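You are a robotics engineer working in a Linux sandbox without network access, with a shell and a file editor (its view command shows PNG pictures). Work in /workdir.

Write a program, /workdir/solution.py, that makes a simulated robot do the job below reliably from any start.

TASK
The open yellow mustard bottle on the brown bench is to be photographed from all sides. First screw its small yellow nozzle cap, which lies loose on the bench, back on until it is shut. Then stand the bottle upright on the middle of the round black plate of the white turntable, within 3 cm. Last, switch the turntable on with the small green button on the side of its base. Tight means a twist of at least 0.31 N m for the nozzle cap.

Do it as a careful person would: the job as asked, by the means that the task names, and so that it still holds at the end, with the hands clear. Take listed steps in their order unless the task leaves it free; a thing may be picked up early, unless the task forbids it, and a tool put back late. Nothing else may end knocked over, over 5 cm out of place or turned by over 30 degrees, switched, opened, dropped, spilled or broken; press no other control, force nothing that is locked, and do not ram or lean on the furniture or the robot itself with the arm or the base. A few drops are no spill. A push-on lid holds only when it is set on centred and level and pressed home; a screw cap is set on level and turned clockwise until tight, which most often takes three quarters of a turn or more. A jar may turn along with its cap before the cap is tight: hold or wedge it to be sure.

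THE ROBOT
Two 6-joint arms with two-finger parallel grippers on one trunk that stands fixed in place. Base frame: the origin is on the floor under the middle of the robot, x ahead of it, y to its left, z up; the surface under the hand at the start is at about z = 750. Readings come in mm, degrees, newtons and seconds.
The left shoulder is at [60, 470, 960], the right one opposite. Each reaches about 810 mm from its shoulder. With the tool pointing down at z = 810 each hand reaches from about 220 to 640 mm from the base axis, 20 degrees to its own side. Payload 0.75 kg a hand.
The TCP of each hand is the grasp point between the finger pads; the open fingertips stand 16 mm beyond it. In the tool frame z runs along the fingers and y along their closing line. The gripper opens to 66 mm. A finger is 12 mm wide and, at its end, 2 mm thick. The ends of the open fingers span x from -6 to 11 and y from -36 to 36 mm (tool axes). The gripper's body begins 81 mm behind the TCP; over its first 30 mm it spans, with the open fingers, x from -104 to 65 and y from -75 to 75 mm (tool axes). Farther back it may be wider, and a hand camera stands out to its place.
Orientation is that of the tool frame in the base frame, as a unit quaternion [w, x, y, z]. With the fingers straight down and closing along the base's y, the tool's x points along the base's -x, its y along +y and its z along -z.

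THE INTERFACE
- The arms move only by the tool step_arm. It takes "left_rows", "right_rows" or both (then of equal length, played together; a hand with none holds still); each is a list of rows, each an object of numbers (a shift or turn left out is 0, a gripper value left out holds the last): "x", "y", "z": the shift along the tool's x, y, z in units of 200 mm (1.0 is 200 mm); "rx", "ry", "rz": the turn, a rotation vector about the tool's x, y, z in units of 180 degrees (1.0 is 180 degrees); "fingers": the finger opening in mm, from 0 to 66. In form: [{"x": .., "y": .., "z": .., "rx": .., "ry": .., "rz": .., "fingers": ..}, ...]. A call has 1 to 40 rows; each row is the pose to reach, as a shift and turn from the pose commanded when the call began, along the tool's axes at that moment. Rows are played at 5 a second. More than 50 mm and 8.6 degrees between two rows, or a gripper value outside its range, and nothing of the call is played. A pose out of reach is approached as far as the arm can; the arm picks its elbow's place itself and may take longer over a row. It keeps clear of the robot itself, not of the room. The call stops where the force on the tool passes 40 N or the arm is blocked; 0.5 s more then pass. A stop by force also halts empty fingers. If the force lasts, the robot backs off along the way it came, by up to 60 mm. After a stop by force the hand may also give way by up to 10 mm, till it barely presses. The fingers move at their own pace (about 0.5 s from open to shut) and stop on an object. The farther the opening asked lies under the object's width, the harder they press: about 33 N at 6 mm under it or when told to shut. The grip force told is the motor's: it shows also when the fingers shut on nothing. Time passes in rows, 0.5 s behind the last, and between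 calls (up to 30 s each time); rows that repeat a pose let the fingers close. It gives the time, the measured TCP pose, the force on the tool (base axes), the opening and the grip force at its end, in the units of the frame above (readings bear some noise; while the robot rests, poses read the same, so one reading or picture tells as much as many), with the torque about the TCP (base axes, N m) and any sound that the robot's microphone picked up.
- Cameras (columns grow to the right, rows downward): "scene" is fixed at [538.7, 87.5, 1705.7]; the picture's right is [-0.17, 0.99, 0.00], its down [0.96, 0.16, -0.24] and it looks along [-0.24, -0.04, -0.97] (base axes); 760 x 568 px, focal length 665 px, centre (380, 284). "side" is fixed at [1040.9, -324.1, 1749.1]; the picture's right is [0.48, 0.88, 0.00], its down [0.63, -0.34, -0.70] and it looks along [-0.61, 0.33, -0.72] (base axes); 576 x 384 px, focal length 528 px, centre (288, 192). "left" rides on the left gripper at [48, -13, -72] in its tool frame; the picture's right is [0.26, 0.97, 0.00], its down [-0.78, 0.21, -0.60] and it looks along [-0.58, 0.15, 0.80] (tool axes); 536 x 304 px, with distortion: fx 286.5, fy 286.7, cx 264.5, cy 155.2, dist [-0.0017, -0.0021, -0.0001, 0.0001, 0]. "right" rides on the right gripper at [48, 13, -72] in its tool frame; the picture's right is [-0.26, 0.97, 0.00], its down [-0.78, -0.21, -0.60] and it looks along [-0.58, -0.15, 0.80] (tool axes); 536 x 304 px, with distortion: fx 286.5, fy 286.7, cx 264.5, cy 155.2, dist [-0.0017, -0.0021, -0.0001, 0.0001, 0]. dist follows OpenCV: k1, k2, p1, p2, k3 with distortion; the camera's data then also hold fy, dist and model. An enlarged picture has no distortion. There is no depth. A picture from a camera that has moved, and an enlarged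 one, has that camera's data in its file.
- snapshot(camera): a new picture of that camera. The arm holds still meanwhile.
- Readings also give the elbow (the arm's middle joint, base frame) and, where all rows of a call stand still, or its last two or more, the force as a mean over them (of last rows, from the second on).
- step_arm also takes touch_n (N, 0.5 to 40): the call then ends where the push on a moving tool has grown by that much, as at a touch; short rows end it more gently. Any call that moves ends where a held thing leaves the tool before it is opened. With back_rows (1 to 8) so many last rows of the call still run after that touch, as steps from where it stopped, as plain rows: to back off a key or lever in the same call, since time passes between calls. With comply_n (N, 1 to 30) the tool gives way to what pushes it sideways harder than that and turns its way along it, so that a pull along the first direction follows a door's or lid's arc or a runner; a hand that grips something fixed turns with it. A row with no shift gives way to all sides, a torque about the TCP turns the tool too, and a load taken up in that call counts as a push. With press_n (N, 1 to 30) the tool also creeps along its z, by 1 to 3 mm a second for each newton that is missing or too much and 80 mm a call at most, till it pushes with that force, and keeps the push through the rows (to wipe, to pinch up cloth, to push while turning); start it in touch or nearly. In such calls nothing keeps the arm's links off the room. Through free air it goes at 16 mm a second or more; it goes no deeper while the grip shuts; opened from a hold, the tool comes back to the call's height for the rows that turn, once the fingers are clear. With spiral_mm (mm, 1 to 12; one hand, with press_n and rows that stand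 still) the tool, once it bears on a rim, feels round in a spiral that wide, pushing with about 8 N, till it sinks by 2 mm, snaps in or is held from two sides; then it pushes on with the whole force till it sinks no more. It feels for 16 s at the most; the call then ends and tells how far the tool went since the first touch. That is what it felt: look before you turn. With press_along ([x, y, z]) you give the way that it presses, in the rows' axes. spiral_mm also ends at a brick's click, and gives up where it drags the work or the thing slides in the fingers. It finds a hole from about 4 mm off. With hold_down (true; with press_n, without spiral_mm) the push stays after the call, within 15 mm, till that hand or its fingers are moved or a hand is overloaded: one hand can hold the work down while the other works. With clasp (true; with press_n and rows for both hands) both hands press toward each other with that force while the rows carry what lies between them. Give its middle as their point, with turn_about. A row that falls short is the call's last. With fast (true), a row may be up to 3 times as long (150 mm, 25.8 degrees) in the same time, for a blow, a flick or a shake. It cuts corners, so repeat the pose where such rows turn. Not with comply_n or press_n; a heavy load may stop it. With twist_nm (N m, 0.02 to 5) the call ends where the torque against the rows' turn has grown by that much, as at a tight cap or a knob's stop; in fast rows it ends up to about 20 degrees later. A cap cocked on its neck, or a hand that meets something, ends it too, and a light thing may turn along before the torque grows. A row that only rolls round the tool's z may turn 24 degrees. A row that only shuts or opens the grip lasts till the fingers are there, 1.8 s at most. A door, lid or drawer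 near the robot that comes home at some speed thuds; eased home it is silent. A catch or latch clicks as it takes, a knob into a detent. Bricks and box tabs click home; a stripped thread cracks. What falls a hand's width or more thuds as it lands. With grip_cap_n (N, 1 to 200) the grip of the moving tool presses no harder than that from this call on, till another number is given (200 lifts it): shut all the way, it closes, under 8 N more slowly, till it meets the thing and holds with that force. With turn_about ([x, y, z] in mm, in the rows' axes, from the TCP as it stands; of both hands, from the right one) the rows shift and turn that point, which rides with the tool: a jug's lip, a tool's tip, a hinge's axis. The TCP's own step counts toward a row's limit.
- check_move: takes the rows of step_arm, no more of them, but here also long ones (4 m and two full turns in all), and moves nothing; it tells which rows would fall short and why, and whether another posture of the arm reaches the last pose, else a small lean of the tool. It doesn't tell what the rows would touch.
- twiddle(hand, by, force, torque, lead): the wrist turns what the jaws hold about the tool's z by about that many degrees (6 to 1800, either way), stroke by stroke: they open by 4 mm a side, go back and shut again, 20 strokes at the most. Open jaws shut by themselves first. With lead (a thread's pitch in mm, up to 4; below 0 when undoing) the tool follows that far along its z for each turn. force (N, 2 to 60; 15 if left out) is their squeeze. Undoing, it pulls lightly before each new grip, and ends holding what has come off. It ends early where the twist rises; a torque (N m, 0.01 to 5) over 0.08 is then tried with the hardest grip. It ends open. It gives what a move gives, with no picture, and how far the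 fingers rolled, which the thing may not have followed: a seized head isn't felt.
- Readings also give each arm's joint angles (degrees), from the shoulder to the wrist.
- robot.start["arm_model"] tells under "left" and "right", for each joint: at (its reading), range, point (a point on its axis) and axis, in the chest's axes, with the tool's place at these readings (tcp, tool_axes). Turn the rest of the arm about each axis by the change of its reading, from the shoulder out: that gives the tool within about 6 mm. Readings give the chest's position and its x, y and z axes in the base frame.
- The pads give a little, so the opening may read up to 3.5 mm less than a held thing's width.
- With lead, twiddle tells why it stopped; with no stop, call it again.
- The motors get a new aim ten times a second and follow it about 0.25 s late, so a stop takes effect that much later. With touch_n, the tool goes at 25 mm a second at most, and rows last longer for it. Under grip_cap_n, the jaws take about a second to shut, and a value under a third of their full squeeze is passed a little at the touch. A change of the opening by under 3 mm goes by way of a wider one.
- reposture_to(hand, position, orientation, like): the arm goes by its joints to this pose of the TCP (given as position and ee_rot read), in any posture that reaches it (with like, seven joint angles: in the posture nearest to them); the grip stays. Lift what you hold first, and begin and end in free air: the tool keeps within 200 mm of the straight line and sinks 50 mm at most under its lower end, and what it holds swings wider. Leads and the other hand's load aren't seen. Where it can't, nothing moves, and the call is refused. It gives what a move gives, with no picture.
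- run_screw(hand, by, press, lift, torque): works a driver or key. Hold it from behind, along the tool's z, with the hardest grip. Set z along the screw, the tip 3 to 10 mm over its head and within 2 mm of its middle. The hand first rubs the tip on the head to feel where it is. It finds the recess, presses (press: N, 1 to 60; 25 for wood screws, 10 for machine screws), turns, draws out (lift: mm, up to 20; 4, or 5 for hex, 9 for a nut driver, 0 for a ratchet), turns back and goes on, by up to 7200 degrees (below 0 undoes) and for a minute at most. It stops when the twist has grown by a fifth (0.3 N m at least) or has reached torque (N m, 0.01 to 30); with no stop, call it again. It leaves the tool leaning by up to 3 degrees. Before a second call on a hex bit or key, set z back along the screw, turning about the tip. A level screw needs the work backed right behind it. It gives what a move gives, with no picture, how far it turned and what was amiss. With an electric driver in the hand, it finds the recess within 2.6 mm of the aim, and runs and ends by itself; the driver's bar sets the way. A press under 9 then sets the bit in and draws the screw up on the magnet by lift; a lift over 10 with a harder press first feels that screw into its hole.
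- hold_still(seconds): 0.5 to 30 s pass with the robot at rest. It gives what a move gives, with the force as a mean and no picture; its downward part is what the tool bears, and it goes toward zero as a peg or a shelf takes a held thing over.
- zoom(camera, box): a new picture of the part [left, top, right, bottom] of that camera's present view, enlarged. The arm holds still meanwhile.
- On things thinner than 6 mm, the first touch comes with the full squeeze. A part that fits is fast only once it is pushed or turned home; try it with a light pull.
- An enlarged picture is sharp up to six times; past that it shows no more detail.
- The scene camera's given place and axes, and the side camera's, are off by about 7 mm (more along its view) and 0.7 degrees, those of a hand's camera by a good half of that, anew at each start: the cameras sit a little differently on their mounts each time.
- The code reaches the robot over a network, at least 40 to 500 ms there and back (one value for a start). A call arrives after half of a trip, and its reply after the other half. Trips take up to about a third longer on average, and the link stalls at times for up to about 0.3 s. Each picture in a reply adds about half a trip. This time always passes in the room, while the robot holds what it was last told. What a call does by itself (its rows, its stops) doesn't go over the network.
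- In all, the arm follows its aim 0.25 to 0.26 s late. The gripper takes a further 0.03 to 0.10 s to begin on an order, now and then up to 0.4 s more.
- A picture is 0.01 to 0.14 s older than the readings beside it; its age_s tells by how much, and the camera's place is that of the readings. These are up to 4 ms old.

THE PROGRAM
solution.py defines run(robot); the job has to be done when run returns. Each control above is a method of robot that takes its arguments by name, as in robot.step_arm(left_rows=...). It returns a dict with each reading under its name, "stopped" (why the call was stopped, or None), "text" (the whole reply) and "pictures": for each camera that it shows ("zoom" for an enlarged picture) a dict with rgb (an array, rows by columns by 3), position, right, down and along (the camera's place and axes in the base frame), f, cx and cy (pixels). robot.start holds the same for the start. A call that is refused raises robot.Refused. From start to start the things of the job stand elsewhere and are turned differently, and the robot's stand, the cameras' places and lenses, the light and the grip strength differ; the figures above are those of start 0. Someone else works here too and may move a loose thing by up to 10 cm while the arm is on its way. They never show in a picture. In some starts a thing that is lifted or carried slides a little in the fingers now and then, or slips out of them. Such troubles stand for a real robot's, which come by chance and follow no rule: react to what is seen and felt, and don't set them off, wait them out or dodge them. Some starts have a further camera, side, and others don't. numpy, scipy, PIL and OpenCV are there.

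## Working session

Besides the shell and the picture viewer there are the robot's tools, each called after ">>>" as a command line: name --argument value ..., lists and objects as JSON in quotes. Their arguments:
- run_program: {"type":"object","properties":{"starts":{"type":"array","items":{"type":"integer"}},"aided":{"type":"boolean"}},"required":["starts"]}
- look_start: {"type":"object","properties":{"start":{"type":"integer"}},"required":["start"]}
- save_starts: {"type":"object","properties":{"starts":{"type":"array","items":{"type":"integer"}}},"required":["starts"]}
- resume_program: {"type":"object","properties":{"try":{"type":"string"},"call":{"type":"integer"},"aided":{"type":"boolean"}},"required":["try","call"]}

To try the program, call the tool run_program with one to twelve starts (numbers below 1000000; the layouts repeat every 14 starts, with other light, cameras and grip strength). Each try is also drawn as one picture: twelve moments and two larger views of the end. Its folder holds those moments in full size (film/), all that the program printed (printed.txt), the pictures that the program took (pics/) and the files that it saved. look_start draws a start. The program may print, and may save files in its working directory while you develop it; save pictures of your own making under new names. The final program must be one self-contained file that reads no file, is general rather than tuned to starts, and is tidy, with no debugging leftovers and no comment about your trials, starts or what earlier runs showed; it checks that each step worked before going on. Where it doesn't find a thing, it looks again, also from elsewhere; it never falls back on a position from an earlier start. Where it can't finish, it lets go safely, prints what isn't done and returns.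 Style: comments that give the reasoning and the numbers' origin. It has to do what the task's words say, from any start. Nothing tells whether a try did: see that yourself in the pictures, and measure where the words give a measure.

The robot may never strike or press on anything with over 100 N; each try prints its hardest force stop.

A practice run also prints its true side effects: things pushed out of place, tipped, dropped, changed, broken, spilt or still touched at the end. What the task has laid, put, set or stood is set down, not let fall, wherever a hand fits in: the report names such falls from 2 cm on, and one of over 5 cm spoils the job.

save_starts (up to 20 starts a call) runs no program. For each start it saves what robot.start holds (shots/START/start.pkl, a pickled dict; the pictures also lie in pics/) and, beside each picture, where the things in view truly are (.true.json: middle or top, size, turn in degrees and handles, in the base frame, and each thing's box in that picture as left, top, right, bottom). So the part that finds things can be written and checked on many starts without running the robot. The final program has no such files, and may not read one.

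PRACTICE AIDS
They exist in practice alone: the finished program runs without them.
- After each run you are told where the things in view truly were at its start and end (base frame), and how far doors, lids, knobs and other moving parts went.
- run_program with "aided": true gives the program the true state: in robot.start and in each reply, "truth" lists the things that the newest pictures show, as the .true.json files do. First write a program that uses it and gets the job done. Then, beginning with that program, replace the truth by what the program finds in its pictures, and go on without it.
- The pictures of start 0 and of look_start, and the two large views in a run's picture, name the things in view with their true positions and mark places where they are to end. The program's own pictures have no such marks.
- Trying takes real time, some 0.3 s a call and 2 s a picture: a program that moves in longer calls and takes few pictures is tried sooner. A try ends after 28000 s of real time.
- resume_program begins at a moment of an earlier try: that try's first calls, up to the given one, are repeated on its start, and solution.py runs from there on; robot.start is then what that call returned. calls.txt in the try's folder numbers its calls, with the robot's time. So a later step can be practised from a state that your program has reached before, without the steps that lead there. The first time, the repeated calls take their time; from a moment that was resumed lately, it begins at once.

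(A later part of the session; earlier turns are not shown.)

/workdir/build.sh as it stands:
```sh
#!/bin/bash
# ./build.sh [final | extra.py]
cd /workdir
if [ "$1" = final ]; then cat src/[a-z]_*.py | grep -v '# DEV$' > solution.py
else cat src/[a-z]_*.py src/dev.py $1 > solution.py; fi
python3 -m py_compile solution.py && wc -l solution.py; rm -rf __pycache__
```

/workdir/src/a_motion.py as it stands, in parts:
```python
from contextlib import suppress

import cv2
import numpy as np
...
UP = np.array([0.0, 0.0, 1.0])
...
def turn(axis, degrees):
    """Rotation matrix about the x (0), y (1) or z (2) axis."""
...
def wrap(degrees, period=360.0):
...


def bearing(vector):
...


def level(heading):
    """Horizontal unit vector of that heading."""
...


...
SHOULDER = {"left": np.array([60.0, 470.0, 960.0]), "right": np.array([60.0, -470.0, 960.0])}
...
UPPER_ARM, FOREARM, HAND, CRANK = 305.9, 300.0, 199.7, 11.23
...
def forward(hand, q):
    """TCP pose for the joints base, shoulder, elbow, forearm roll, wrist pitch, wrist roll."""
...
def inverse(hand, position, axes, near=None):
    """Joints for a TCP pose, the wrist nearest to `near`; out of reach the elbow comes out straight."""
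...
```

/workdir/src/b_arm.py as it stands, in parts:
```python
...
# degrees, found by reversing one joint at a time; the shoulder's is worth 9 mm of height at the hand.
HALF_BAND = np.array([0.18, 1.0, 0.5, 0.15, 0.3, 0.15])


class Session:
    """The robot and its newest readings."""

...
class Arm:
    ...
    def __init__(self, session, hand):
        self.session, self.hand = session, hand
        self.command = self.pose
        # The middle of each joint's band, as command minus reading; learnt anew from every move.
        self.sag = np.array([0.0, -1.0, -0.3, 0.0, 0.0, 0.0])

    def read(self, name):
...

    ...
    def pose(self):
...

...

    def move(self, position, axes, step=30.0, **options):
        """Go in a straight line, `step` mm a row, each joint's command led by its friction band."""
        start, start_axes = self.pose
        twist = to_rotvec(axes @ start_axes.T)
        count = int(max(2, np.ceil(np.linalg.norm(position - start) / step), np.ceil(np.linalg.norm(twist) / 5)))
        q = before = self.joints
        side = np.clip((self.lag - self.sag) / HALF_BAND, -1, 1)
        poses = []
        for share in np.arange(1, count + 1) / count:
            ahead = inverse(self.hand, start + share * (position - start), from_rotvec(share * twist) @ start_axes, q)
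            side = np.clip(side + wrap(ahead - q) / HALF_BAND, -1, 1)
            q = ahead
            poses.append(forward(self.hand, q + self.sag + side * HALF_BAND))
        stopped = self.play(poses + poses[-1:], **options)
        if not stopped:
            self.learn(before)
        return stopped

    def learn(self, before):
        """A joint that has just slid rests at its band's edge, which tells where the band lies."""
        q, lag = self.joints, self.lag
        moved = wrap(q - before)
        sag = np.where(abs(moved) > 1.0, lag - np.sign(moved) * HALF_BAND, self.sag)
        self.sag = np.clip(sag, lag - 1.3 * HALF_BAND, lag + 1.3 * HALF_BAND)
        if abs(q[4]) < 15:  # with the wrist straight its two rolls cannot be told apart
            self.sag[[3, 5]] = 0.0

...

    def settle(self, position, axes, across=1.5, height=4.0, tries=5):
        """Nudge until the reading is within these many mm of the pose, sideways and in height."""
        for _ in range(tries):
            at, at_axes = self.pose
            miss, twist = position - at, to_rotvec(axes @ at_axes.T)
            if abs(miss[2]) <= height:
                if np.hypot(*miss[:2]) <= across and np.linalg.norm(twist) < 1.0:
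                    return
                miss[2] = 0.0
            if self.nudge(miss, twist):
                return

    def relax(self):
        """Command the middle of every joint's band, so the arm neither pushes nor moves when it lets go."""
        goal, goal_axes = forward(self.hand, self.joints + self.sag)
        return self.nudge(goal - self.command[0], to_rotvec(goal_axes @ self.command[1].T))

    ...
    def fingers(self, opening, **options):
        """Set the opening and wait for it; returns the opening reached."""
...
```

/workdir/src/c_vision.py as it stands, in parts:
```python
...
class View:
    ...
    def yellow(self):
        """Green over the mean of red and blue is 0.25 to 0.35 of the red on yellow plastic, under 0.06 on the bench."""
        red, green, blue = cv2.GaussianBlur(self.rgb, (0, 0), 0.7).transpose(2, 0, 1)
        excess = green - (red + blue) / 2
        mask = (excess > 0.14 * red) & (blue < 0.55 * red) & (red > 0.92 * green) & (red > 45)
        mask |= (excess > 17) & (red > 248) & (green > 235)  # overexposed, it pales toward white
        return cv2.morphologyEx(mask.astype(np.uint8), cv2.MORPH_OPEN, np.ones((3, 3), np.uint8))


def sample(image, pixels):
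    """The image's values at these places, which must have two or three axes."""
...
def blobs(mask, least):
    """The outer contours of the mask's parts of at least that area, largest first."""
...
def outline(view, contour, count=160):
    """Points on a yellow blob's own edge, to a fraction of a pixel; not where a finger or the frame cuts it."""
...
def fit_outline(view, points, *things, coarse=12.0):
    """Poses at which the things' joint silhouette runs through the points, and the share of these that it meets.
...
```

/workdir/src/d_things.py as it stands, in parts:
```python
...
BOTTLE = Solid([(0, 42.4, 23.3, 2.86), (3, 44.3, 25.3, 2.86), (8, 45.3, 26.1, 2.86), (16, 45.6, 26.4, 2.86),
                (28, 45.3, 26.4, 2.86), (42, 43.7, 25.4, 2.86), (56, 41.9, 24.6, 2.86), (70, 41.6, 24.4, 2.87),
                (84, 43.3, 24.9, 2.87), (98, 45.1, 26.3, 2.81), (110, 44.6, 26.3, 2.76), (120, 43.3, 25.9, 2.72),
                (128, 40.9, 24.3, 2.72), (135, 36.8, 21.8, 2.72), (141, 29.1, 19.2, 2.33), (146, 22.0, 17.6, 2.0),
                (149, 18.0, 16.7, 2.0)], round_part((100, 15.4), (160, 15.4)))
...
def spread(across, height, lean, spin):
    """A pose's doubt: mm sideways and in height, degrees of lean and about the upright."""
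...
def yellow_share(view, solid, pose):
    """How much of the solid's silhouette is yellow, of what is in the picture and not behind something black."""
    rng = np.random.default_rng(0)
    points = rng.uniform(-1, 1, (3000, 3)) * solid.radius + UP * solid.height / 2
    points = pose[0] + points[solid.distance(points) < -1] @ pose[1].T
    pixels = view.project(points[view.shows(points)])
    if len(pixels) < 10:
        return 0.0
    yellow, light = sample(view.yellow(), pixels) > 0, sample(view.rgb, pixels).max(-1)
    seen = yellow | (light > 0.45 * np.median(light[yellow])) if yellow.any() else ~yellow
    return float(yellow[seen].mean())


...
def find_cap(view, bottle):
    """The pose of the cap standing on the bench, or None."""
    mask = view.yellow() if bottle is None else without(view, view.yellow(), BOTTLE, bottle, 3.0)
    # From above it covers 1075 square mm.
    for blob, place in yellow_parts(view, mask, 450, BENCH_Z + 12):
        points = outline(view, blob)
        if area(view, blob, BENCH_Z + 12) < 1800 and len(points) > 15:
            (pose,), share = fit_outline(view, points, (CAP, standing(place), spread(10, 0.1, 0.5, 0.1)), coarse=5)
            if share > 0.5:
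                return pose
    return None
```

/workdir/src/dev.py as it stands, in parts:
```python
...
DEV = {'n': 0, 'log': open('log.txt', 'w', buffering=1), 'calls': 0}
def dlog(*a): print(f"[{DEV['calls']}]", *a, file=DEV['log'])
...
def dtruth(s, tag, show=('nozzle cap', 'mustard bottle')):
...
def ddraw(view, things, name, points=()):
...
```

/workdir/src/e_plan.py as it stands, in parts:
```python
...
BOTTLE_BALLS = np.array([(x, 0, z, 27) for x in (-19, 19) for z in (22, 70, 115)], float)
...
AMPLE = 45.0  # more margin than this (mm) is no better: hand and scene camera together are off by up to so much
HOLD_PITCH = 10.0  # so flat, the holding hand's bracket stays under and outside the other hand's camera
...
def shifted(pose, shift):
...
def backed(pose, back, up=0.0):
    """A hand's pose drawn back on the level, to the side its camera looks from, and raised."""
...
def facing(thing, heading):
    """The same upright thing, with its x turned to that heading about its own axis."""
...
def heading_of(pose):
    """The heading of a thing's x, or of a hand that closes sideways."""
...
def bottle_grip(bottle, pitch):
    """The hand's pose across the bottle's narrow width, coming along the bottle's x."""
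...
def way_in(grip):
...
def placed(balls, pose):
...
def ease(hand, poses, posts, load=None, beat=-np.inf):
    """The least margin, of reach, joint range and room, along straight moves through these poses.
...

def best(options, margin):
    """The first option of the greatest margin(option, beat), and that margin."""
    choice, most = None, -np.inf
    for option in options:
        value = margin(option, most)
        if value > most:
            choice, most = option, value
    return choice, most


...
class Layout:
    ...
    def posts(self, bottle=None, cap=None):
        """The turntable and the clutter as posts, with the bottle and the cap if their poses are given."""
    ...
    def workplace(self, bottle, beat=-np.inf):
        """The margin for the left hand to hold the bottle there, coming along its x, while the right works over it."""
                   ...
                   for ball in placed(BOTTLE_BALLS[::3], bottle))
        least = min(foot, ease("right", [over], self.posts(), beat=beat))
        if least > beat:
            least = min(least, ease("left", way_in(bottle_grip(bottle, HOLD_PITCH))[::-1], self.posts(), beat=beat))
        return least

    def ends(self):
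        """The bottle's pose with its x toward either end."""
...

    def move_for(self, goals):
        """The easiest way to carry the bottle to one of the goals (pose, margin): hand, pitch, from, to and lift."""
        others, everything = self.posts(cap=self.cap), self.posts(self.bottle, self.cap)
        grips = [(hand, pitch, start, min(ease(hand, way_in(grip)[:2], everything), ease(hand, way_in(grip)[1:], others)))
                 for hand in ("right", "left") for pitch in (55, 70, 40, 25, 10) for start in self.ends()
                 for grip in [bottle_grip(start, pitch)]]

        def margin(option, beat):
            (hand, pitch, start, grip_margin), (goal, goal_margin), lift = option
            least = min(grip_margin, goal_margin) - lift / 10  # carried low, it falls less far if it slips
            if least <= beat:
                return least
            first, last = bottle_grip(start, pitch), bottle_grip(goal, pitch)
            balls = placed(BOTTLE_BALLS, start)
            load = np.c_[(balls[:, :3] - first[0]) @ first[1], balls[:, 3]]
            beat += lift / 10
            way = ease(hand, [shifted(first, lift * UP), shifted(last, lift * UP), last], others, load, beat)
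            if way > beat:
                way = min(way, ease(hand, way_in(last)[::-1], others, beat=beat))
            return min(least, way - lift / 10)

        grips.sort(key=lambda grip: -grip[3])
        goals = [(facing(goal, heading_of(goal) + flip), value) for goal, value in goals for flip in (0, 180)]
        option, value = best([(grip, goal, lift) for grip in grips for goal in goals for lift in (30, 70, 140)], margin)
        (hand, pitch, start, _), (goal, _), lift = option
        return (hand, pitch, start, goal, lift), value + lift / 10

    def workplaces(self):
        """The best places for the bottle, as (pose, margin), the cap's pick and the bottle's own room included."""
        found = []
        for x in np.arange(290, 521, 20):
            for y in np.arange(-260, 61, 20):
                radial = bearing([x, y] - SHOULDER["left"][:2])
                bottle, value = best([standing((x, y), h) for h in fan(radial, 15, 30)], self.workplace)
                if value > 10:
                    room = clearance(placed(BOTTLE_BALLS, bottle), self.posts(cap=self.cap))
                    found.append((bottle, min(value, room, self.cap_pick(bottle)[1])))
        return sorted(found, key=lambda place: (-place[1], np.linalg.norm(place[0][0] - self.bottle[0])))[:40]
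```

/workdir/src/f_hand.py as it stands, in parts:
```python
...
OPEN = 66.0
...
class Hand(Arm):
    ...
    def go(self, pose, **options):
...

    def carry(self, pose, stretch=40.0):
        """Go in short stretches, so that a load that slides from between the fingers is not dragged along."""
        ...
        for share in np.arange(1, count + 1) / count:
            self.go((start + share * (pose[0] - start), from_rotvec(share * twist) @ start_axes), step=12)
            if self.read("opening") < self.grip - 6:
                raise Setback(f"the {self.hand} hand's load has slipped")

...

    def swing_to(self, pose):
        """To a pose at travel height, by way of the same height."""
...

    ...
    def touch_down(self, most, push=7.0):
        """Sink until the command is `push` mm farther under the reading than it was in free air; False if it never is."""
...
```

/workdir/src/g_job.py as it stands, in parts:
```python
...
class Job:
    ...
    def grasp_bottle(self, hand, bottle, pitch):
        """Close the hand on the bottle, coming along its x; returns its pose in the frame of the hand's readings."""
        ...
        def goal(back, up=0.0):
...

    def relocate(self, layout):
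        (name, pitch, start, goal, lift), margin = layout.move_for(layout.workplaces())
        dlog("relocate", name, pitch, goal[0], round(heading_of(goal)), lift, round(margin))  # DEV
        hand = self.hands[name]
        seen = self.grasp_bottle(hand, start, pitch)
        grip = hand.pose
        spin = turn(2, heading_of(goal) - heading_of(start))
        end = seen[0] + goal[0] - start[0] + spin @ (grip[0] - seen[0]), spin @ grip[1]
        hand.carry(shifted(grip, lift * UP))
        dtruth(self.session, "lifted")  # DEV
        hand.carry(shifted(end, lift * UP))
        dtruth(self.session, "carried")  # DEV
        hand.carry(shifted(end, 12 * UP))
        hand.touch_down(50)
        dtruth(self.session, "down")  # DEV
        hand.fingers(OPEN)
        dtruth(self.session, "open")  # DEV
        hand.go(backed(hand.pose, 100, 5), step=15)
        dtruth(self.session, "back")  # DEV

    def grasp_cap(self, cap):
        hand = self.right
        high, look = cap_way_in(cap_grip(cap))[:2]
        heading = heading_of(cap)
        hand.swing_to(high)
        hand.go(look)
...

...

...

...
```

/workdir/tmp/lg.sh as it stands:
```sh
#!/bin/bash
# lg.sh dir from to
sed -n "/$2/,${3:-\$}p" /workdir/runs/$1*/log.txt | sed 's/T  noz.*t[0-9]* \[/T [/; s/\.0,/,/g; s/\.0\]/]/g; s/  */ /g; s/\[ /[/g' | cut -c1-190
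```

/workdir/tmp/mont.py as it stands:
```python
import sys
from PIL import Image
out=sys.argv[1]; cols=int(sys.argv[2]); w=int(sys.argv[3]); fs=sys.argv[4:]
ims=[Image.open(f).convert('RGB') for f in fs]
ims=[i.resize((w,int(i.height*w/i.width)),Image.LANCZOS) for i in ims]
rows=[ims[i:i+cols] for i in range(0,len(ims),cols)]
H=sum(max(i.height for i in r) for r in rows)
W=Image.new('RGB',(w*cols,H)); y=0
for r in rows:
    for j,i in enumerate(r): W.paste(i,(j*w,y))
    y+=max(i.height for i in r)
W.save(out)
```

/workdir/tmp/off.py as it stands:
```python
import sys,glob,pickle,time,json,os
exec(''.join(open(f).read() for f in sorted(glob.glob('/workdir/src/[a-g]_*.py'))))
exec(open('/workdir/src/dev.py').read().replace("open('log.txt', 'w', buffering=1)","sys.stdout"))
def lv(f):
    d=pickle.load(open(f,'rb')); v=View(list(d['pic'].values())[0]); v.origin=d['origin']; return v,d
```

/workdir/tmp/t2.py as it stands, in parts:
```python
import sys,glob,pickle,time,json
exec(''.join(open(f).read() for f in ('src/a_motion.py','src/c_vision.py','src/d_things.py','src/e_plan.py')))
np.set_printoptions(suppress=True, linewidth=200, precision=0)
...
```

```bash
cd /workdir && python3 - <<'E'
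s=open('src/e_plan.py').read()
s=s.replace('''def best(options, margin):''','''def strength(hand, pose):
    """The shoulder's margin for lifting the full bottle in this pose; 1 N m counts as 40 mm of reach."""
    q, wrist = inverse(hand, *pose), pose[0] - HAND * pose[1][:, 2] - SHOULDER[hand]
    out = level(bearing(wrist))
    levers = UPPER_ARM * np.sin(np.radians(q[1] + CRANK)), wrist @ out, (pose[0] - SHOULDER[hand]) @ out
    # Links and bottle as 0.8, 0.9 and 1.1 kg at elbow, wrist and TCP: the shoulder stalls at about 14 N m of that.
    return 40 * (13.9 - 9.81e-3 * np.dot((0.8, 0.9, 1.1), levers))


def best(options, margin):''')
i=s.index("    def move_for(")
j=s.index("    def workplaces(")
s=s[:i]+'''    def move_for(self, goals):
        """The easiest way to bring the bottle to one of the goals (pose, margin), and its margin.

        The way is a hand, its pitch, the bottle's pose, how far it is slid toward the hand, the lift and the goal.
        """
        others, everything = self.posts(cap=self.cap), self.posts(self.bottle, self.cap)
        grips = []
        for hand, pitch, start in product(("right", "left"), (55, 70, 40, 25, 10), self.ends()):
            grip = bottle_grip(start, pitch)
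            balls = placed(BOTTLE_BALLS, start)
            load = np.c_[(balls[:, :3] - grip[0]) @ grip[1], balls[:, 3]]
            reached = min(ease(hand, way_in(grip)[:2], everything), ease(hand, way_in(grip)[1:], others))
            # Far out the shoulder cannot lift the bottle, so the bench bears it for the first part of the way.
            slide, value = best((0, 40, 80, 120), lambda slide, _: min(
                reached, strength(hand, backed(grip, slide)),
                ease(hand, [backed(grip, slide), backed(grip, slide / 2)], others, load) if slide else AMPLE))
            grips.append((hand, pitch, start, slide, load, value))

        def margin(option, beat):
            (hand, pitch, start, slide, load, grip_margin), (goal, goal_margin), lift = option
            cost = lift / 10  # carried low, it falls less far if it slips
            least = min(grip_margin, goal_margin)
            if least - cost > beat:
                first, last = backed(bottle_grip(start, pitch), slide), bottle_grip(goal, pitch)
                least = min(least, strength(hand, last))
            if least - cost > beat:
                way = [shifted(first, lift * UP), shifted(last, lift * UP), last]
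                least = min(least, ease(hand, way, others, load, beat + cost))
            if least - cost > beat:
                least = min(least, ease(hand, way_in(last)[::-1], others, beat=beat + cost))
            return least - cost

        grips.sort(key=lambda grip: -grip[-1])
        goals = [(facing(goal, heading_of(goal) + flip), value) for goal, value in goals for flip in (0, 180)]
        (grip, (goal, _), lift), value = best(product(grips, goals, (30, 75, 140)), margin)
        return (*grip[:4], lift, goal), value + lift / 10

'''+s[j:]
s=s.replace('''        least = min(foot, ease("right", [over], self.posts(), beat=beat))
        if least > beat:
            least = min(least, ease("left", way_in(bottle_grip(bottle, HOLD_PITCH))[::-1], self.posts(), beat=beat))
''','''        hold = bottle_grip(bottle, HOLD_PITCH)
        least = min(foot, strength("left", hold), ease("right", [over], self.posts(), beat=beat))
        if least > beat:
            least = min(least, ease("left", way_in(hold)[::-1], self.posts(), beat=beat))
''')
open('src/e_plan.py','w').write(s)
s=open('src/a_motion.py').read()
s=s.replace("from contextlib import suppress\n","from contextlib import suppress\nfrom itertools import product\n",1)
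open('src/a_motion.py','w').write(s)
s=open('src/d_things.py').read()
s=s.replace('''    yellow, light = sample(view.yellow(), pixels) > 0, sample(view.rgb, pixels).max(-1)
''','''    mask = view.yellow()
    cv2.drawContours(mask, blobs(mask, 30), -1, 1, cv2.FILLED)  # the label counts as bottle
    yellow, light = sample(mask, pixels) > 0, sample(view.rgb, pixels).max(-1)
''')
open('src/d_things.py','w').write(s)
E
cat tmp/t2.py; python3 - <<'E'
exec(open('/workdir/tmp/off.py').read())
for h,q in (('right',[50,54,57,-54,47,83]),('left',[53,59,61,-84,44,108]),('left',[50,55.5,69,-84,44,108]),('left',[59,50,92,3,-40,-4])):
    print(strength(h,forward(h,np.array(q,float))))
for f,g,hd in (('022_start7/f049',(419.3,-61.6,755.4),-59),('022_start2/f044',(287,-9,750),-95)):
    v,d=lv(f'/workdir/runs/{f}.pkl')
    b=blobs(v.yellow(),300)[0]; P=outline(v,b)
    (p,),sh=fit_outline(v,P,(BOTTLE,(np.array(g,float),turn(2,hd)),spread(30,15,4,5)))
    print(p[0],p[1][:2,2]*57.3,sh,yellow_share(v,BOTTLE,p)); ddraw(v,[(BOTTLE,p)],f'/workdir/tmp/o{f[9]}.png',P)
E
python3 tmp/mont.py tmp/m0.png 2 900 tmp/o7.png tmp/o2.png
```

```text
import sys,glob,pickle,time,json
exec(''.join(open(f).read() for f in ('src/a_motion.py','src/c_vision.py','src/d_things.py','src/e_plan.py')))
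np.set_printoptions(suppress=True, linewidth=200, precision=0)
T=pickle.load(open('tmp/layouts.pkl','rb'))
for s in range(14):
    L=Layout(); t=T[s]; L.bottle=standing(t['mustard bottle']); L.cap=standing(t['nozzle cap']); L.plate=standing(t['turntable plate'],0,797)
    c=t['nozzle cap'][:2]+[220,-100]; L.clutter=np.array([c+[x,y] for x in range(-36,49,12) for y in range(-48,37,12)])
    x0=250 if s in (5,10) else 215
    L.bench=np.array([[x0,-400],[720,-400],[720,400],[x0,400]],np.float32)
    t0=time.time(); W=L.workplaces(); t1=time.time(); (hand,pitch,a,b,lift),v=L.move_for(W)
    print(s,'B',L.bottle[0][:2],'C',L.cap[0][:2],'P',L.plate[0][:2],f'nW {len(W)} {W[0][1]:.0f}..{W[-1][1]:.0f}',hand,pitch,f'{heading_of(a):.0f} ->',b[0][:2],f'{wrap(heading_of(b)):.0f} lift {lift} m {v:.0f}  t {t1-t0:.1f} {time.time()-t1:.1f}')
-10.581872305546653
-14.754437052266525
5.654119665893376
32.18358100817184
[415.1 -61.1 755.1] [-3.6  1.3] 0.6369426751592356 0.6837606837606838
[267.3 -27.4 746.2] [5.  0.9] 0.99375 0.9957983193277311
```

View /workdir/tmp/m0.png

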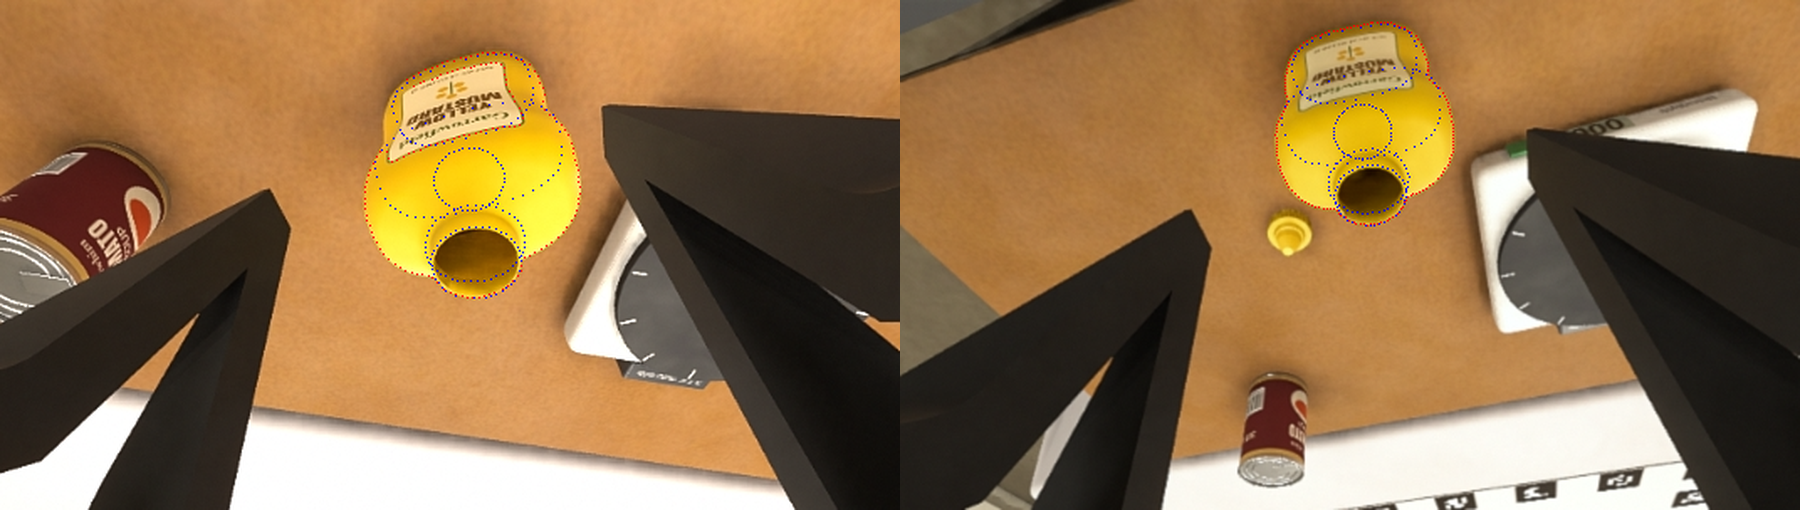

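```bash
cd /workdir && python3 - <<'E'
s=open('src/d_things.py').read()
s=s.replace('''    cv2.drawContours(mask, blobs(mask, 30), -1, 1, cv2.FILLED)  # the label counts as bottle
''','''    for blob in blobs(mask, 30):  # label and glare count as bottle
        cv2.fillConvexPoly(mask, cv2.convexHull(blob), 1)
''')
open('src/d_things.py','w').write(s)
s=open('src/c_vision.py').read()
s=s.replace('''        return cv2.morphologyEx(mask.astype(np.uint8), cv2.MORPH_OPEN, np.ones((3, 3), np.uint8))
''','''        mask = mask.astype(np.uint8)
        cv2.drawContours(mask, blobs(mask, 30), -1, 1, cv2.FILLED)  # over label and mouth
        return cv2.morphologyEx(mask, cv2.MORPH_OPEN, np.ones((3, 3), np.uint8))
''')
open('src/c_vision.py','w').write(s)

s=open('src/b_arm.py').read()
s=s.replace('''HALF_BAND = np.array([0.18, 1.0, 0.5, 0.15, 0.3, 0.15])
''','''HALF_BAND = np.array([0.18, 1.0, 0.5, 0.15, 0.3, 0.15])
SAG = np.array([0.0, -1.0, -0.3, 0.0, 0.0, 0.0])  # the bands' middles, as command minus reading
LOADED_BAND = HALF_BAND + (0, 0.4, 0, 0, 0, 0)  # both with the full bottle in the hand
LOADED_SAG = SAG - (0, 1.1, 0, 0, 0, 0)
''')
s=s.replace('''        # The middle of each joint's band, as command minus reading; learnt anew from every move.
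        self.sag = np.array([0.0, -1.0, -0.3, 0.0, 0.0, 0.0])
''','''        self.sag, self.band = SAG, HALF_BAND
''')
s=s.replace('''        side = np.clip((self.lag - self.sag) / HALF_BAND, -1, 1)''','''        side = np.clip((self.lag - self.sag) / self.band, -1, 1)''')
s=s.replace('''wrap(ahead - q) / HALF_BAND''','''wrap(ahead - q) / self.band''')
s=s.replace('''q + self.sag + side * HALF_BAND''','''q + self.sag + side * self.band''')
s=s.replace('''lag - np.sign(moved) * HALF_BAND''','''lag - np.sign(moved) * self.band''')
s=s.replace('''lag - 1.3 * HALF_BAND, lag + 1.3 * HALF_BAND''','''lag - 1.3 * self.band, lag + 1.3 * self.band''')
s=s.replace('''    def move(self, position, axes, step=30.0, **options):''','''    def move(self, position, axes, step=30.0, free=True, **options):''')
s=s.replace('''        if not stopped:
            self.learn(before)
        return stopped

    def learn''','''        if free and not stopped:
            self.learn(before)
        return stopped

    def learn''')
i=s.index("    def settle("); j=s.index("    def relax(")
s=s[:i]+s[j:]
open('src/b_arm.py','w').write(s)

s=open('src/f_hand.py').read()
s=s.replace('''    def carry(self, pose, stretch=40.0):''','''    def carry(self, pose, stretch=40.0, **options):''')
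s=s.replace('''@ start_axes), step=12)
            if self.read''','''@ start_axes), step=12, **options)
            if self.read''')
s=s.replace('''    def swing_to(self, pose):''','''    def let_go(self):
        """Open with the arm at ease, so that it does not spring."""
        self.sag, self.band = SAG, HALF_BAND
        self.relax()
        self.grip = self.fingers(OPEN)

    def swing_to(self, pose):''')
open('src/f_hand.py','w').write(s)

s=open('src/g_job.py').read()
i=s.index("    def relocate("); j=s.index("    def grasp_cap(")
s=s[:i]+'''    def relocate(self, layout):
        (name, pitch, start, slide, lift, goal), margin = layout.move_for(layout.workplaces())
        dlog("relocate", name, pitch, slide, lift, goal[0], round(heading_of(goal)), round(margin))  # DEV
        hand = self.hands[name]
        seen = self.grasp_bottle(hand, start, pitch)
        grip = hand.pose
        spin = turn(2, heading_of(goal) - heading_of(start))
        end = seen[0] + goal[0] - start[0] + spin @ (grip[0] - seen[0]), spin @ grip[1]
        if slide:
            hand.carry(backed(grip, slide), free=False)
            dtruth(self.session, "slid")  # DEV
        hand.sag, hand.band = LOADED_SAG, LOADED_BAND
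        hand.carry(backed(grip, slide, lift))
        dtruth(self.session, "lifted")  # DEV
        hand.carry(shifted(end, lift * UP))
        dtruth(self.session, "carried")  # DEV
        hand.carry(shifted(end, 20 * UP))
        hand.touch_down(50)
        dtruth(self.session, "down")  # DEV
        hand.let_go()
        dtruth(self.session, "open")  # DEV
        hand.go(backed(hand.pose, 100, 5), step=15)
        dtruth(self.session, "back")  # DEV

'''+s[j:]
open('src/g_job.py','w').write(s)
s=open('tmp/t2.py').read()
s=s.replace("(hand,pitch,a,b,lift),v","(hand,pitch,a,slide,lift,b),v").replace("lift {lift}","slide {slide} lift {lift}").replace("exec(''.join","from itertools import product\nexec(''.join")
open('tmp/t2.py','w').write(s)
E
python3 tmp/t2.py; ./build.sh
```

```text
0 B [573.  27.] C [400. -98.] P [470. 200.] nW 40 36..-30 left 40 0 -> [290. -80.] -97 slide 80 lift 75 m 18  t 1.3 0.1
1 B [ 444. -171.] C [ 299. -230.] P [470. 100.] nW 40 35..5 right 70 0 -> [330. -80.] 101 slide 0 lift 30 m 35  t 1.3 0.1
2 B [ 510. -114.] C [ 400. -100.] P [470. 150.] nW 40 35..-30 right 55 0 -> [290. -20.] 85 slide 0 lift 75 m 35  t 1.3 0.1
3 B [420.  56.] C [ 350. -188.] P [420. 200.] nW 40 30..-18 left 55 0 -> [370. -60.] -60 slide 0 lift 30 m 28  t 1.2 0.1
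4 B [563. -51.] C [400. -99.] P [470. 200.] nW 40 36..-30 right 55 0 -> [290. -20.] 85 slide 80 lift 75 m 29  t 1.3 0.1
5 B [370.  26.] C [ 308. -130.] P [520. 200.] nW 40 22..-30 left 70 0 -> [310.   0.] -92 slide 0 lift 30 m 20  t 1.3 0.1
6 B [ 389. -147.] C [ 400. -245.] P [470. 150.] nW 40 43..12 right 70 0 -> [330. -80.] 101 slide 0 lift 30 m 43  t 1.2 0.1
7 B [391. -55.] C [ 287. -180.] P [470. 150.] nW 40 37..-16 right 55 0 -> [330. -40.] 103 slide 0 lift 30 m 37  t 1.4 0.1
8 B [ 453. -168.] C [ 353. -230.] P [470. 100.] nW 40 36..7 right 70 0 -> [ 290. -100.] 82 slide 0 lift 30 m 36  t 1.3 0.1
9 B [ 327. -112.] C [ 400. -235.] P [470. 200.] nW 40 45..12 right 70 0 -> [330. -60.] 102 slide 0 lift 30 m 44  t 1.3 0.1
10 B [316. -46.] C [ 319. -130.] P [520. 200.] nW 40 20..-30 right 70 0 -> [310.   0.] 88 slide 0 lift 30 m 20  t 1.3 0.1
11 B [ 484. -122.] C [ 341. -230.] P [470. 100.] nW 40 36..6 right 70 0 -> [ 290. -100.] 82 slide 0 lift 30 m 36  t 1.3 0.1
12 B [ 378. -150.] C [ 417. -230.] P [420. 100.] nW 20 23..-8 right 55 0 -> [ 290. -120.] 96 slide 0 lift 30 m 23  t 1.2 0.1
13 B [377.  12.] C [ 351. -180.] P [570. 150.] nW 40 45..-19 left 55 0 -> [290. -40.] -96 slide 0 lift 30 m 45  t 1.3 0.1
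1147 solution.py
```

>>> run_program --starts '[7,0,2,4]' --aided true

```text
start 7: the program ran to its end; ended at 138 s after 114 calls; force stops 0; side effects: mustard bottle is still touched; mustard bottle/cap is still touched; picture: runs/026_start7/film.png
truly, at the start (base frame, mm): mustard bottle middle [391.0, -55.0, 830.0], turned 180.0 degrees; photo turntable top [470.0, 150.0, 797.0], turned 0.0 degrees; turntable button middle [373.0, 92.0, 769.0], slid to -0.0 (shut 0.0, open 2.0); nozzle cap middle [287.0, -180.0, 767.0], turned 180.0 degrees; turntable plate middle [470.0, 150.0, 793.0], turned to -0.0 degrees (shut 0.0, open 90.0); soup can middle [507.0, -280.0, 801.0], turned 180.0 degrees; photo turntable middle [470.0, 150.0, 768.0], turned -90.0 degrees; battery pack middle [576.0, 150.0, 769.0], turned -90.0 degrees
truly, at the end (base frame, mm): mustard bottle middle [409.0, -69.0, 830.0], turned -56.0 degrees; photo turntable top [470.0, 150.0, 797.0], turned 0.0 degrees; turntable button middle [373.0, 92.0, 769.0], slid to -0.0 (shut 0.0, open 2.0); nozzle cap middle [409.0, -69.0, 921.0], turned -52.0 degrees; soup can middle [507.0, -280.0, 801.0], turned 180.0 degrees; turntable plate middle [470.0, 150.0, 793.0], turned to -0.0 degrees (shut 0.0, open 90.0); photo turntable middle [470.0, 150.0, 768.0], turned -90.0 degrees; battery pack middle [576.0, 150.0, 769.0], turned -90.0 degrees
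truly, parts that move: turntable button slides from 0 (shut) to 2 (open) mm: -0 at the start, -0 to -0 on the way, -0 at the end; turntable plate turns from 0 (shut) to 90 (open) degrees: -0 at the start, -0 to -0 on the way, -0 at the end

start 0: the program crashed; ended at 63 s after 46 calls; force stops 0; side effects: mustard bottle tipped; mustard bottle was dropped, not set down; mustard bottle was let fall 29 cm into its place; picture: runs/026_start0/film.png
truly, at the start (base frame, mm): mustard bottle middle [573.0, 27.0, 830.0], turned 180.0 degrees; photo turntable top [470.0, 200.0, 797.0], turned 0.0 degrees; turntable button middle [373.0, 142.0, 769.0], slid to -0.0 (shut 0.0, open 2.0); nozzle cap middle [400.0, -98.0, 767.0], turned 180.0 degrees; turntable plate middle [470.0, 200.0, 793.0], turned to -0.0 degrees (shut 0.0, open 90.0); photo turntable middle [470.0, 200.0, 768.0], turned -90.0 degrees; battery pack middle [576.0, 200.0, 769.0], turned -90.0 degrees; soup can middle [620.0, -198.0, 801.0], turned 180.0 degrees
truly, at the end (base frame, mm): mustard bottle middle [403.0, 75.0, 803.0], turned 177.0 degrees; photo turntable top [470.0, 200.0, 797.0], turned 0.0 degrees
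truly, parts that move: turntable button slides from 0 (shut) to 2 (open) mm: -0 at the start, -0 to -0 on the way, -0 at the end; turntable plate turns from 0 (shut) to 90 (open) degrees: -0 at the start, -0.2 to -0 on the way, -0.2 at the end
Traceback (most recent call last):
  File "solution.py", line 1079, in run
    layout = job.survey()
  File "solution.py", line 947, in survey
    keep &= solid.graze(pose, view.origin, rays) > 0.012
            ~~~~~~~~~~~^^^^^^^^^^^^^^^^^^^^^^^^^
  File "solution.py", line 333, in graze
    start, rays = (origin - pose[0]) @ pose[1], rays @ pose[1]
                            ~~~~^^^
TypeError: 'NoneType' object is not subscriptable

start 2: the program ran to its end; ended at 126 s after 112 calls; force stops 0; side effects: mustard bottle is still touched; mustard bottle/cap is still touched; picture: runs/026_start2/film.png
truly, at the start (base frame, mm): mustard bottle middle [510.0, -114.0, 830.0], turned 180.0 degrees; photo turntable top [470.0, 150.0, 797.0], turned 0.0 degrees; turntable button middle [373.0, 92.0, 769.0], slid to -0.0 (shut 0.0, open 2.0); nozzle cap middle [400.0, -100.0, 767.0], turned 180.0 degrees; turntable plate middle [470.0, 150.0, 793.0], turned to -0.0 degrees (shut 0.0, open 90.0); photo turntable middle [470.0, 150.0, 768.0], turned -90.0 degrees; soup can middle [620.0, -200.0, 801.0], turned 180.0 degrees; battery pack middle [576.0, 150.0, 769.0], turned -90.0 degrees
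truly, at the end (base frame, mm): mustard bottle middle [290.0, -27.0, 830.0], turned -104.0 degrees; photo turntable top [470.0, 150.0, 797.0], turned 0.0 degrees; turntable button middle [373.0, 92.0, 769.0], slid to -0.0 (shut 0.0, open 2.0); nozzle cap middle [294.0, -24.0, 927.0], turned -34.0 degrees; turntable plate middle [470.0, 150.0, 793.0], turned to -0.0 degrees (shut 0.0, open 90.0); photo turntable middle [470.0, 150.0, 768.0], turned -90.0 degrees; battery pack middle [576.0, 150.0, 769.0], turned -90.0 degrees; soup can middle [620.0, -200.0, 801.0], turned 180.0 degrees
truly, parts that move: turntable button slides from 0 (shut) to 2 (open) mm: -0 at the start, -0 to -0 on the way, -0 at the end; turntable plate turns from 0 (shut) to 90 (open) degrees: -0 at the start, -0 to -0 on the way, -0 at the end

start 4: the program ran to its end; ended at 146 s after 122 calls; force stops 0; side effects: mustard bottle is still touched; mustard bottle/cap is still touched; picture: runs/026_start4/film.png
truly, at the start (base frame, mm): mustard bottle middle [563.0, -51.0, 830.0], turned 180.0 degrees; photo turntable top [470.0, 200.0, 797.0], turned 0.0 degrees; turntable plate middle [470.0, 200.0, 793.0], turned to -0.0 degrees (shut 0.0, open 90.0); photo turntable middle [470.0, 200.0, 768.0], turned -90.0 degrees; battery pack middle [576.0, 200.0, 769.0], turned -90.0 degrees; nozzle cap middle [400.0, -99.0, 767.0], turned 180.0 degrees
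truly, at the end (base frame, mm): mustard bottle middle [299.0, -23.0, 830.0], turned -97.0 degrees; photo turntable top [470.0, 200.0, 797.0], turned 0.0 degrees; nozzle cap middle [299.0, -23.0, 922.0], turned -34.0 degrees; turntable plate middle [470.0, 200.0, 793.0], turned to -0.0 degrees (shut 0.0, open 90.0); photo turntable middle [470.0, 200.0, 768.0], turned -90.0 degrees; soup can middle [620.0, -199.0, 801.0], turned 180.0 degrees; battery pack middle [576.0, 200.0, 769.0], turned -90.0 degrees
truly, parts that move: turntable plate turns from 0 (shut) to 90 (open) degrees: -0 at the start, -0 to -0 on the way, -0 at the end; turntable button slides from 0 (shut) to 2 (open) mm: -0 at the start, -0 to -0 on the way, -0 at the end
```

```bash
cd /workdir && cat > tmp/sv.sh <<'E'
#!/bin/bash
# sv.sh run from-regex exclude-regex
for d in /workdir/runs/$1*; do echo == ${d##*/}; tail -1 $d/printed.txt; sed -n "/$2/,\$p" $d/log.txt | grep -v '^ \|^,\|STATE' | sed 's/T\(.*\) noz \[[^]]*\] y[-0-9.]* /T\1 /; s/\.0,/,/g; s/\.0\]/]/g; s/  */ /g; s/\[ /[/g' | grep -v "${3:-XXXX}" | cut -c1-${4:-170}; done
E
chmod +x tmp/sv.sh; tmp/sv.sh 026 survey ' mv \|fit cap\|steer\|fit2\|down \[\|turn \[\|fit bottle' | sed 's/| mus \[[^]]*\] y[-0-9.]* \(t[0-9]* \[[^]]*\]\)$/\1/'
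```

```text
== 026_start0
TypeError: 'NoneType' object is not subscriptable
[6] survey [571. 27.4 750. ] -182 [401. -94.4 750. ] [471.4 198.1 797. ] 40
[6] relocate left 25 80 75 [310. 0. 750.] -92 20
[17] T before closing t0 t0 [-173. -125. -63.]
[19] T closed 49.9 t0 t0 [-174. -123. -63.]
[22] T slid t0 t0 [-96. -126. -63.]
[25] T lifted t0 t1 [-93. -127. -134.]
[32] T carried t0 t7 [43. -154. -125.]
[38] T down t0 t13 [28. -156. -147.]
[41] TEXT step_arm heard: thud
[42] T open t0 t69 [-3. -173. -36.]
[44] T back t0 t69 [-3. -173. -36.]
== 026_start2
[5] survey [508.1 -126.2 750. ] -1 [397.7 -111.2 750. ] [470.5 137.1 797. ] 31
[5] relocate right 55 0 75 [290. -20. 750.] 85 35
[16] T before closing t0 t0 [-110. 14. -63.]
[18] T closed 52.6 t0 t1 [-110. 15. -63.]
[21] T lifted t0 t1 [-113. 17. -139.]
[29] T carried t0 t5 [115. -79. -136.]
[36] T down t0 t4 [116. -83. -64.]
[39] T open t0 t0 [111. -83. -63.]
[41] T back t0 t0 [113. -78. -63.]
[44] survey [286. -32.4 750. ] 76 [397.7 -111.2 750. ] [470.5 137.1 797. ] 31
[44] margins 39 31 -263
[63] T closed 35.6 t0 t0 [110. -79. -63.]
[65] in hand [2. 0.7 17.4] [-0.1 -0.4 -57. ]
[81] T before closing t6 t0 [-44. -158. 176.]
[83] T closed 50.4 t6 t0 [-44. -158. 176.]
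[86] T pressed t6 t0 [-46. -154. 177.]
[87] in hand [3.4 0.1 17.2] [-0.4 -0.7 -57. ]
[90] T t2 t0 [1. 1. 164.]
[93] T t1 t0 [1. 1. 130.]
[96] T t1 t0 [0. 2. 118.]
[99] T t1 t0 [0. 2. 108.]
[104] T t0 t0 [-1. 2. 97.]
[112] T turned t0 t0 [4. 3. 97.]
== 026_start4
[7] survey [561.6 -45.9 750. ] 0 [398.7 -92.7 750. ] [469.7 206.6 797. ] 33
[7] relocate right 55 80 75 [290. -20. 750.] 85 27
[18] T before closing t0 t0 [-163. -48. -63.]
[20] T closed 53.1 t0 t1 [-163. -49. -63.]
[23] T slid t0 t1 [-87. -50. -63.]
[26] T lifted t0 t1 [-82. -53. -138.]
[32] T carried t0 t2 [112. -77. -141.]
[41] T down t0 t1 [105. -80. -63.]
[44] T open t0 t0 [104. -80. -63.]
[46] T back t0 t0 [104. -80. -63.]
[49] survey [294.5 -12.8 750. ] 83 [398.7 -92.7 750. ] [469.7 206.6 797. ] 33
[49] margins 35 37 -262
[74] T closed 35.5 t1 t0 [105. -80. -62.]
[76] in hand [0.4 -1.1 15.8] [0.3 -0.1 -57. ]
[90] T before closing t2 t0 [-28. -150. 179.]
[92] T closed 50.4 t2 t0 [-28. -150. 179.]
[95] T pressed t2 t0 [-29. -147. 179.]
[96] in hand [-0.3 -0.7 16. ] [0. 0. -57.]
[99] T t1 t0 [-2. 1. 171.]
[102] T t1 t0 [0. 2. 136.]
[105] T t1 t0 [0. 0. 118.]
[108] T t0 t0 [1. 0. 107.]
[114] T t0 t0 [1. 0. 93.]
[122] T turned t1 t0 [0. 0. 92.]
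== 026_start7
[5] survey [375.6 -46. 750. ] -1 [269.9 -172.8 750. ] [453.7 161.4 797. ] 0
[5] relocate right 55 0 30 [390. -80. 750.] -239 32
[16] T before closing t0 t0 [-104. -125. -63.]
[18] T closed 53.7 t0 t0 [-104. -126. -63.]
[20] T lifted t0 t0 [-102. -127. -94.]
[28] T carried t0 t7 [-119. -108. -107.]
[37] T down t0 t5 [-122. -112. -66.]
[40] T open t0 t0 [-119. -115. -63.]
[42] T back t0 t0 [-119. -115. -63.]
[45] survey [390.7 -55.9 750. ] -56 [269.9 -172.8 750. ] [453.7 161.4 797. ] 0
[45] margins 31 21 -230
[66] T closed 35.7 t0 t0 [-119. -114. -63.]
[68] in hand [0.9 0.2 17.5] [0.2 -0.4 -57. ]
[82] T before closing t5 t0 [74. -126. 165.]
[84] T closed 50.2 t5 t0 [74. -126. 165.]
[87] T pressed t5 t0 [72. -123. 164.]
[88] in hand [1.7 1.3 18. ] [0.5 -0.5 -57. ]
[91] T t1 t0 [-4. 5. 179.]
[94] T t1 t0 [1. 2. 131.]
[97] T t1 t0 [0. -1. 117.]
[100] T t0 t0 [0. 0. 105.]
[106] T t0 t0 [0. -1. 93.]
[114] T turned t1 t1 [0. 0. 91.]
```

```bash
cd /workdir && tmp/lg.sh 026_start0 '^\[19\]'
```

```text
[19] T closed 49.9 noz [400, -98, 767] y180.0 t0 | mus [574, 25, 830] y180.0 t0 [-174. -123. -63.]
[20] mv l [533. 22.7 826.8] err [1.8 0.5 -0.2] [-0.1 -0.1 0.2] q [57 56 69 -87 48 116] 50.0 
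[21] mv l [493.5 23.5 826.6] err [2.3 -0.1 -0.4] [-0.1 -0.1 0.3] q [60 52 77 -88 51 122] 50.0 
[22] T slid noz [400, -98, 767] y180.0 t0 | mus [496, 28, 830] y-180.0 t0 [-96. -126. -63.]
[23] mv l [490. 24.7 857.6] err [-2.4 1.2 -6.7] [0.1 0.8 0.1] q [60 48 78 -85 51 117] 50.0 
[24] mv l [490.7 25.2 898.5] err [-0.5 1.6 -3.5] [0.7 0.3 0.2] q [60 43 78 -82 52 111] 50.0 
[25] T lifted noz [400, -98, 767] y180.0 t0 | mus [493, 29, 901] y180.0 t1 [-93. -127. -134.]
[26] mv l [454.3 17.1 903.4] err [0.1 -1.3 4.2] [-0.6 -0. -0.1] q [60 34 95 -101 37 124] 49.2 
[27] mv l [416.3 11.1 900.7] err [-1.3 -0.4 0.8] [-0.1 0.1 -0.6] q [58 28 107 -135 26 147] 48.9 
[28] mv l [385.9 5.1 901.3] err [4.8 0.4 0.7] [0.4 -0.4 2.7] q [56 26 112 -173 23 174] 48.9 
[30] mv l [363.6 49.3 887.3] err [19.1 51.5 -14. ] [15.3 5.1 21.9] q [56 19 116 -130 6 132] 49.0 
[31] mv l [356.3 47.7 887.8] err [48.3 56.7 -14.2] [17. 3.5 37.7] q [56 18 116 -136 3 136] 49.0 
[32] T carried noz [400, -98, 767] y180.0 t0 | mus [357, 56, 892] y127.0 t7 [43. -154. -125.]
[33] mv l [353.8 47.2 886.8] err [13.6 18.4 12.6] [5.4 2.2 12.7] q [56 18 116 -142 3 144] 49.0 
[34] mv l [351.4 45.5 887.1] err [27.3 35.6 26.5] [10.6 4.3 25.3] q [56 18 116 -151 3 153] 49.0 
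[35] mv l [375.7 48.6 913.1] err [67.7 57.6 66.1] [0.4 11.9 49.6] q [56 18 119 -157 19 175] 49.0 
[36] down [374.3 49.1 912. ] 4.9 [7.8, -8.5, -6.5] [-24.9 43. -16.8 94.1 -90.3 -140.4] 
[37] down [373.4 50.3 911.9] 10.8 [4.5, -7.2, -2.1] [-24.9 44.1 -18.1 95.5 -91.4 -142.1] 
[38] T down noz [400, -98, 767] y180.0 t0 | mus [372, 58, 914] y140.0 t13 [28. -156. -147.]
[41] TEXT step_arm heard: thud
[42] T open noz [400, -98, 767] y180.0 t0 | mus [403, 75, 803] y177.0 t69 [-3. -173. -36.]
[43] mv l [411. -33.6 1112.9] err [103.4 -6.9 10.1] [0.1 -0.7 2. ] q [70 50 18 -54 89 57] 65.6 
[44] T back noz [400, -98, 767] y180.0 t0 | mus [403, 75, 803] y177.0 t69 [-3. -173. -36.]
[45] mv l [263.7 520.9 1076.5] err [3.7 0.9 -3.5] [-0.1 1. 0.1] q [-14 -27 113 0 95 1] 65.6 
```

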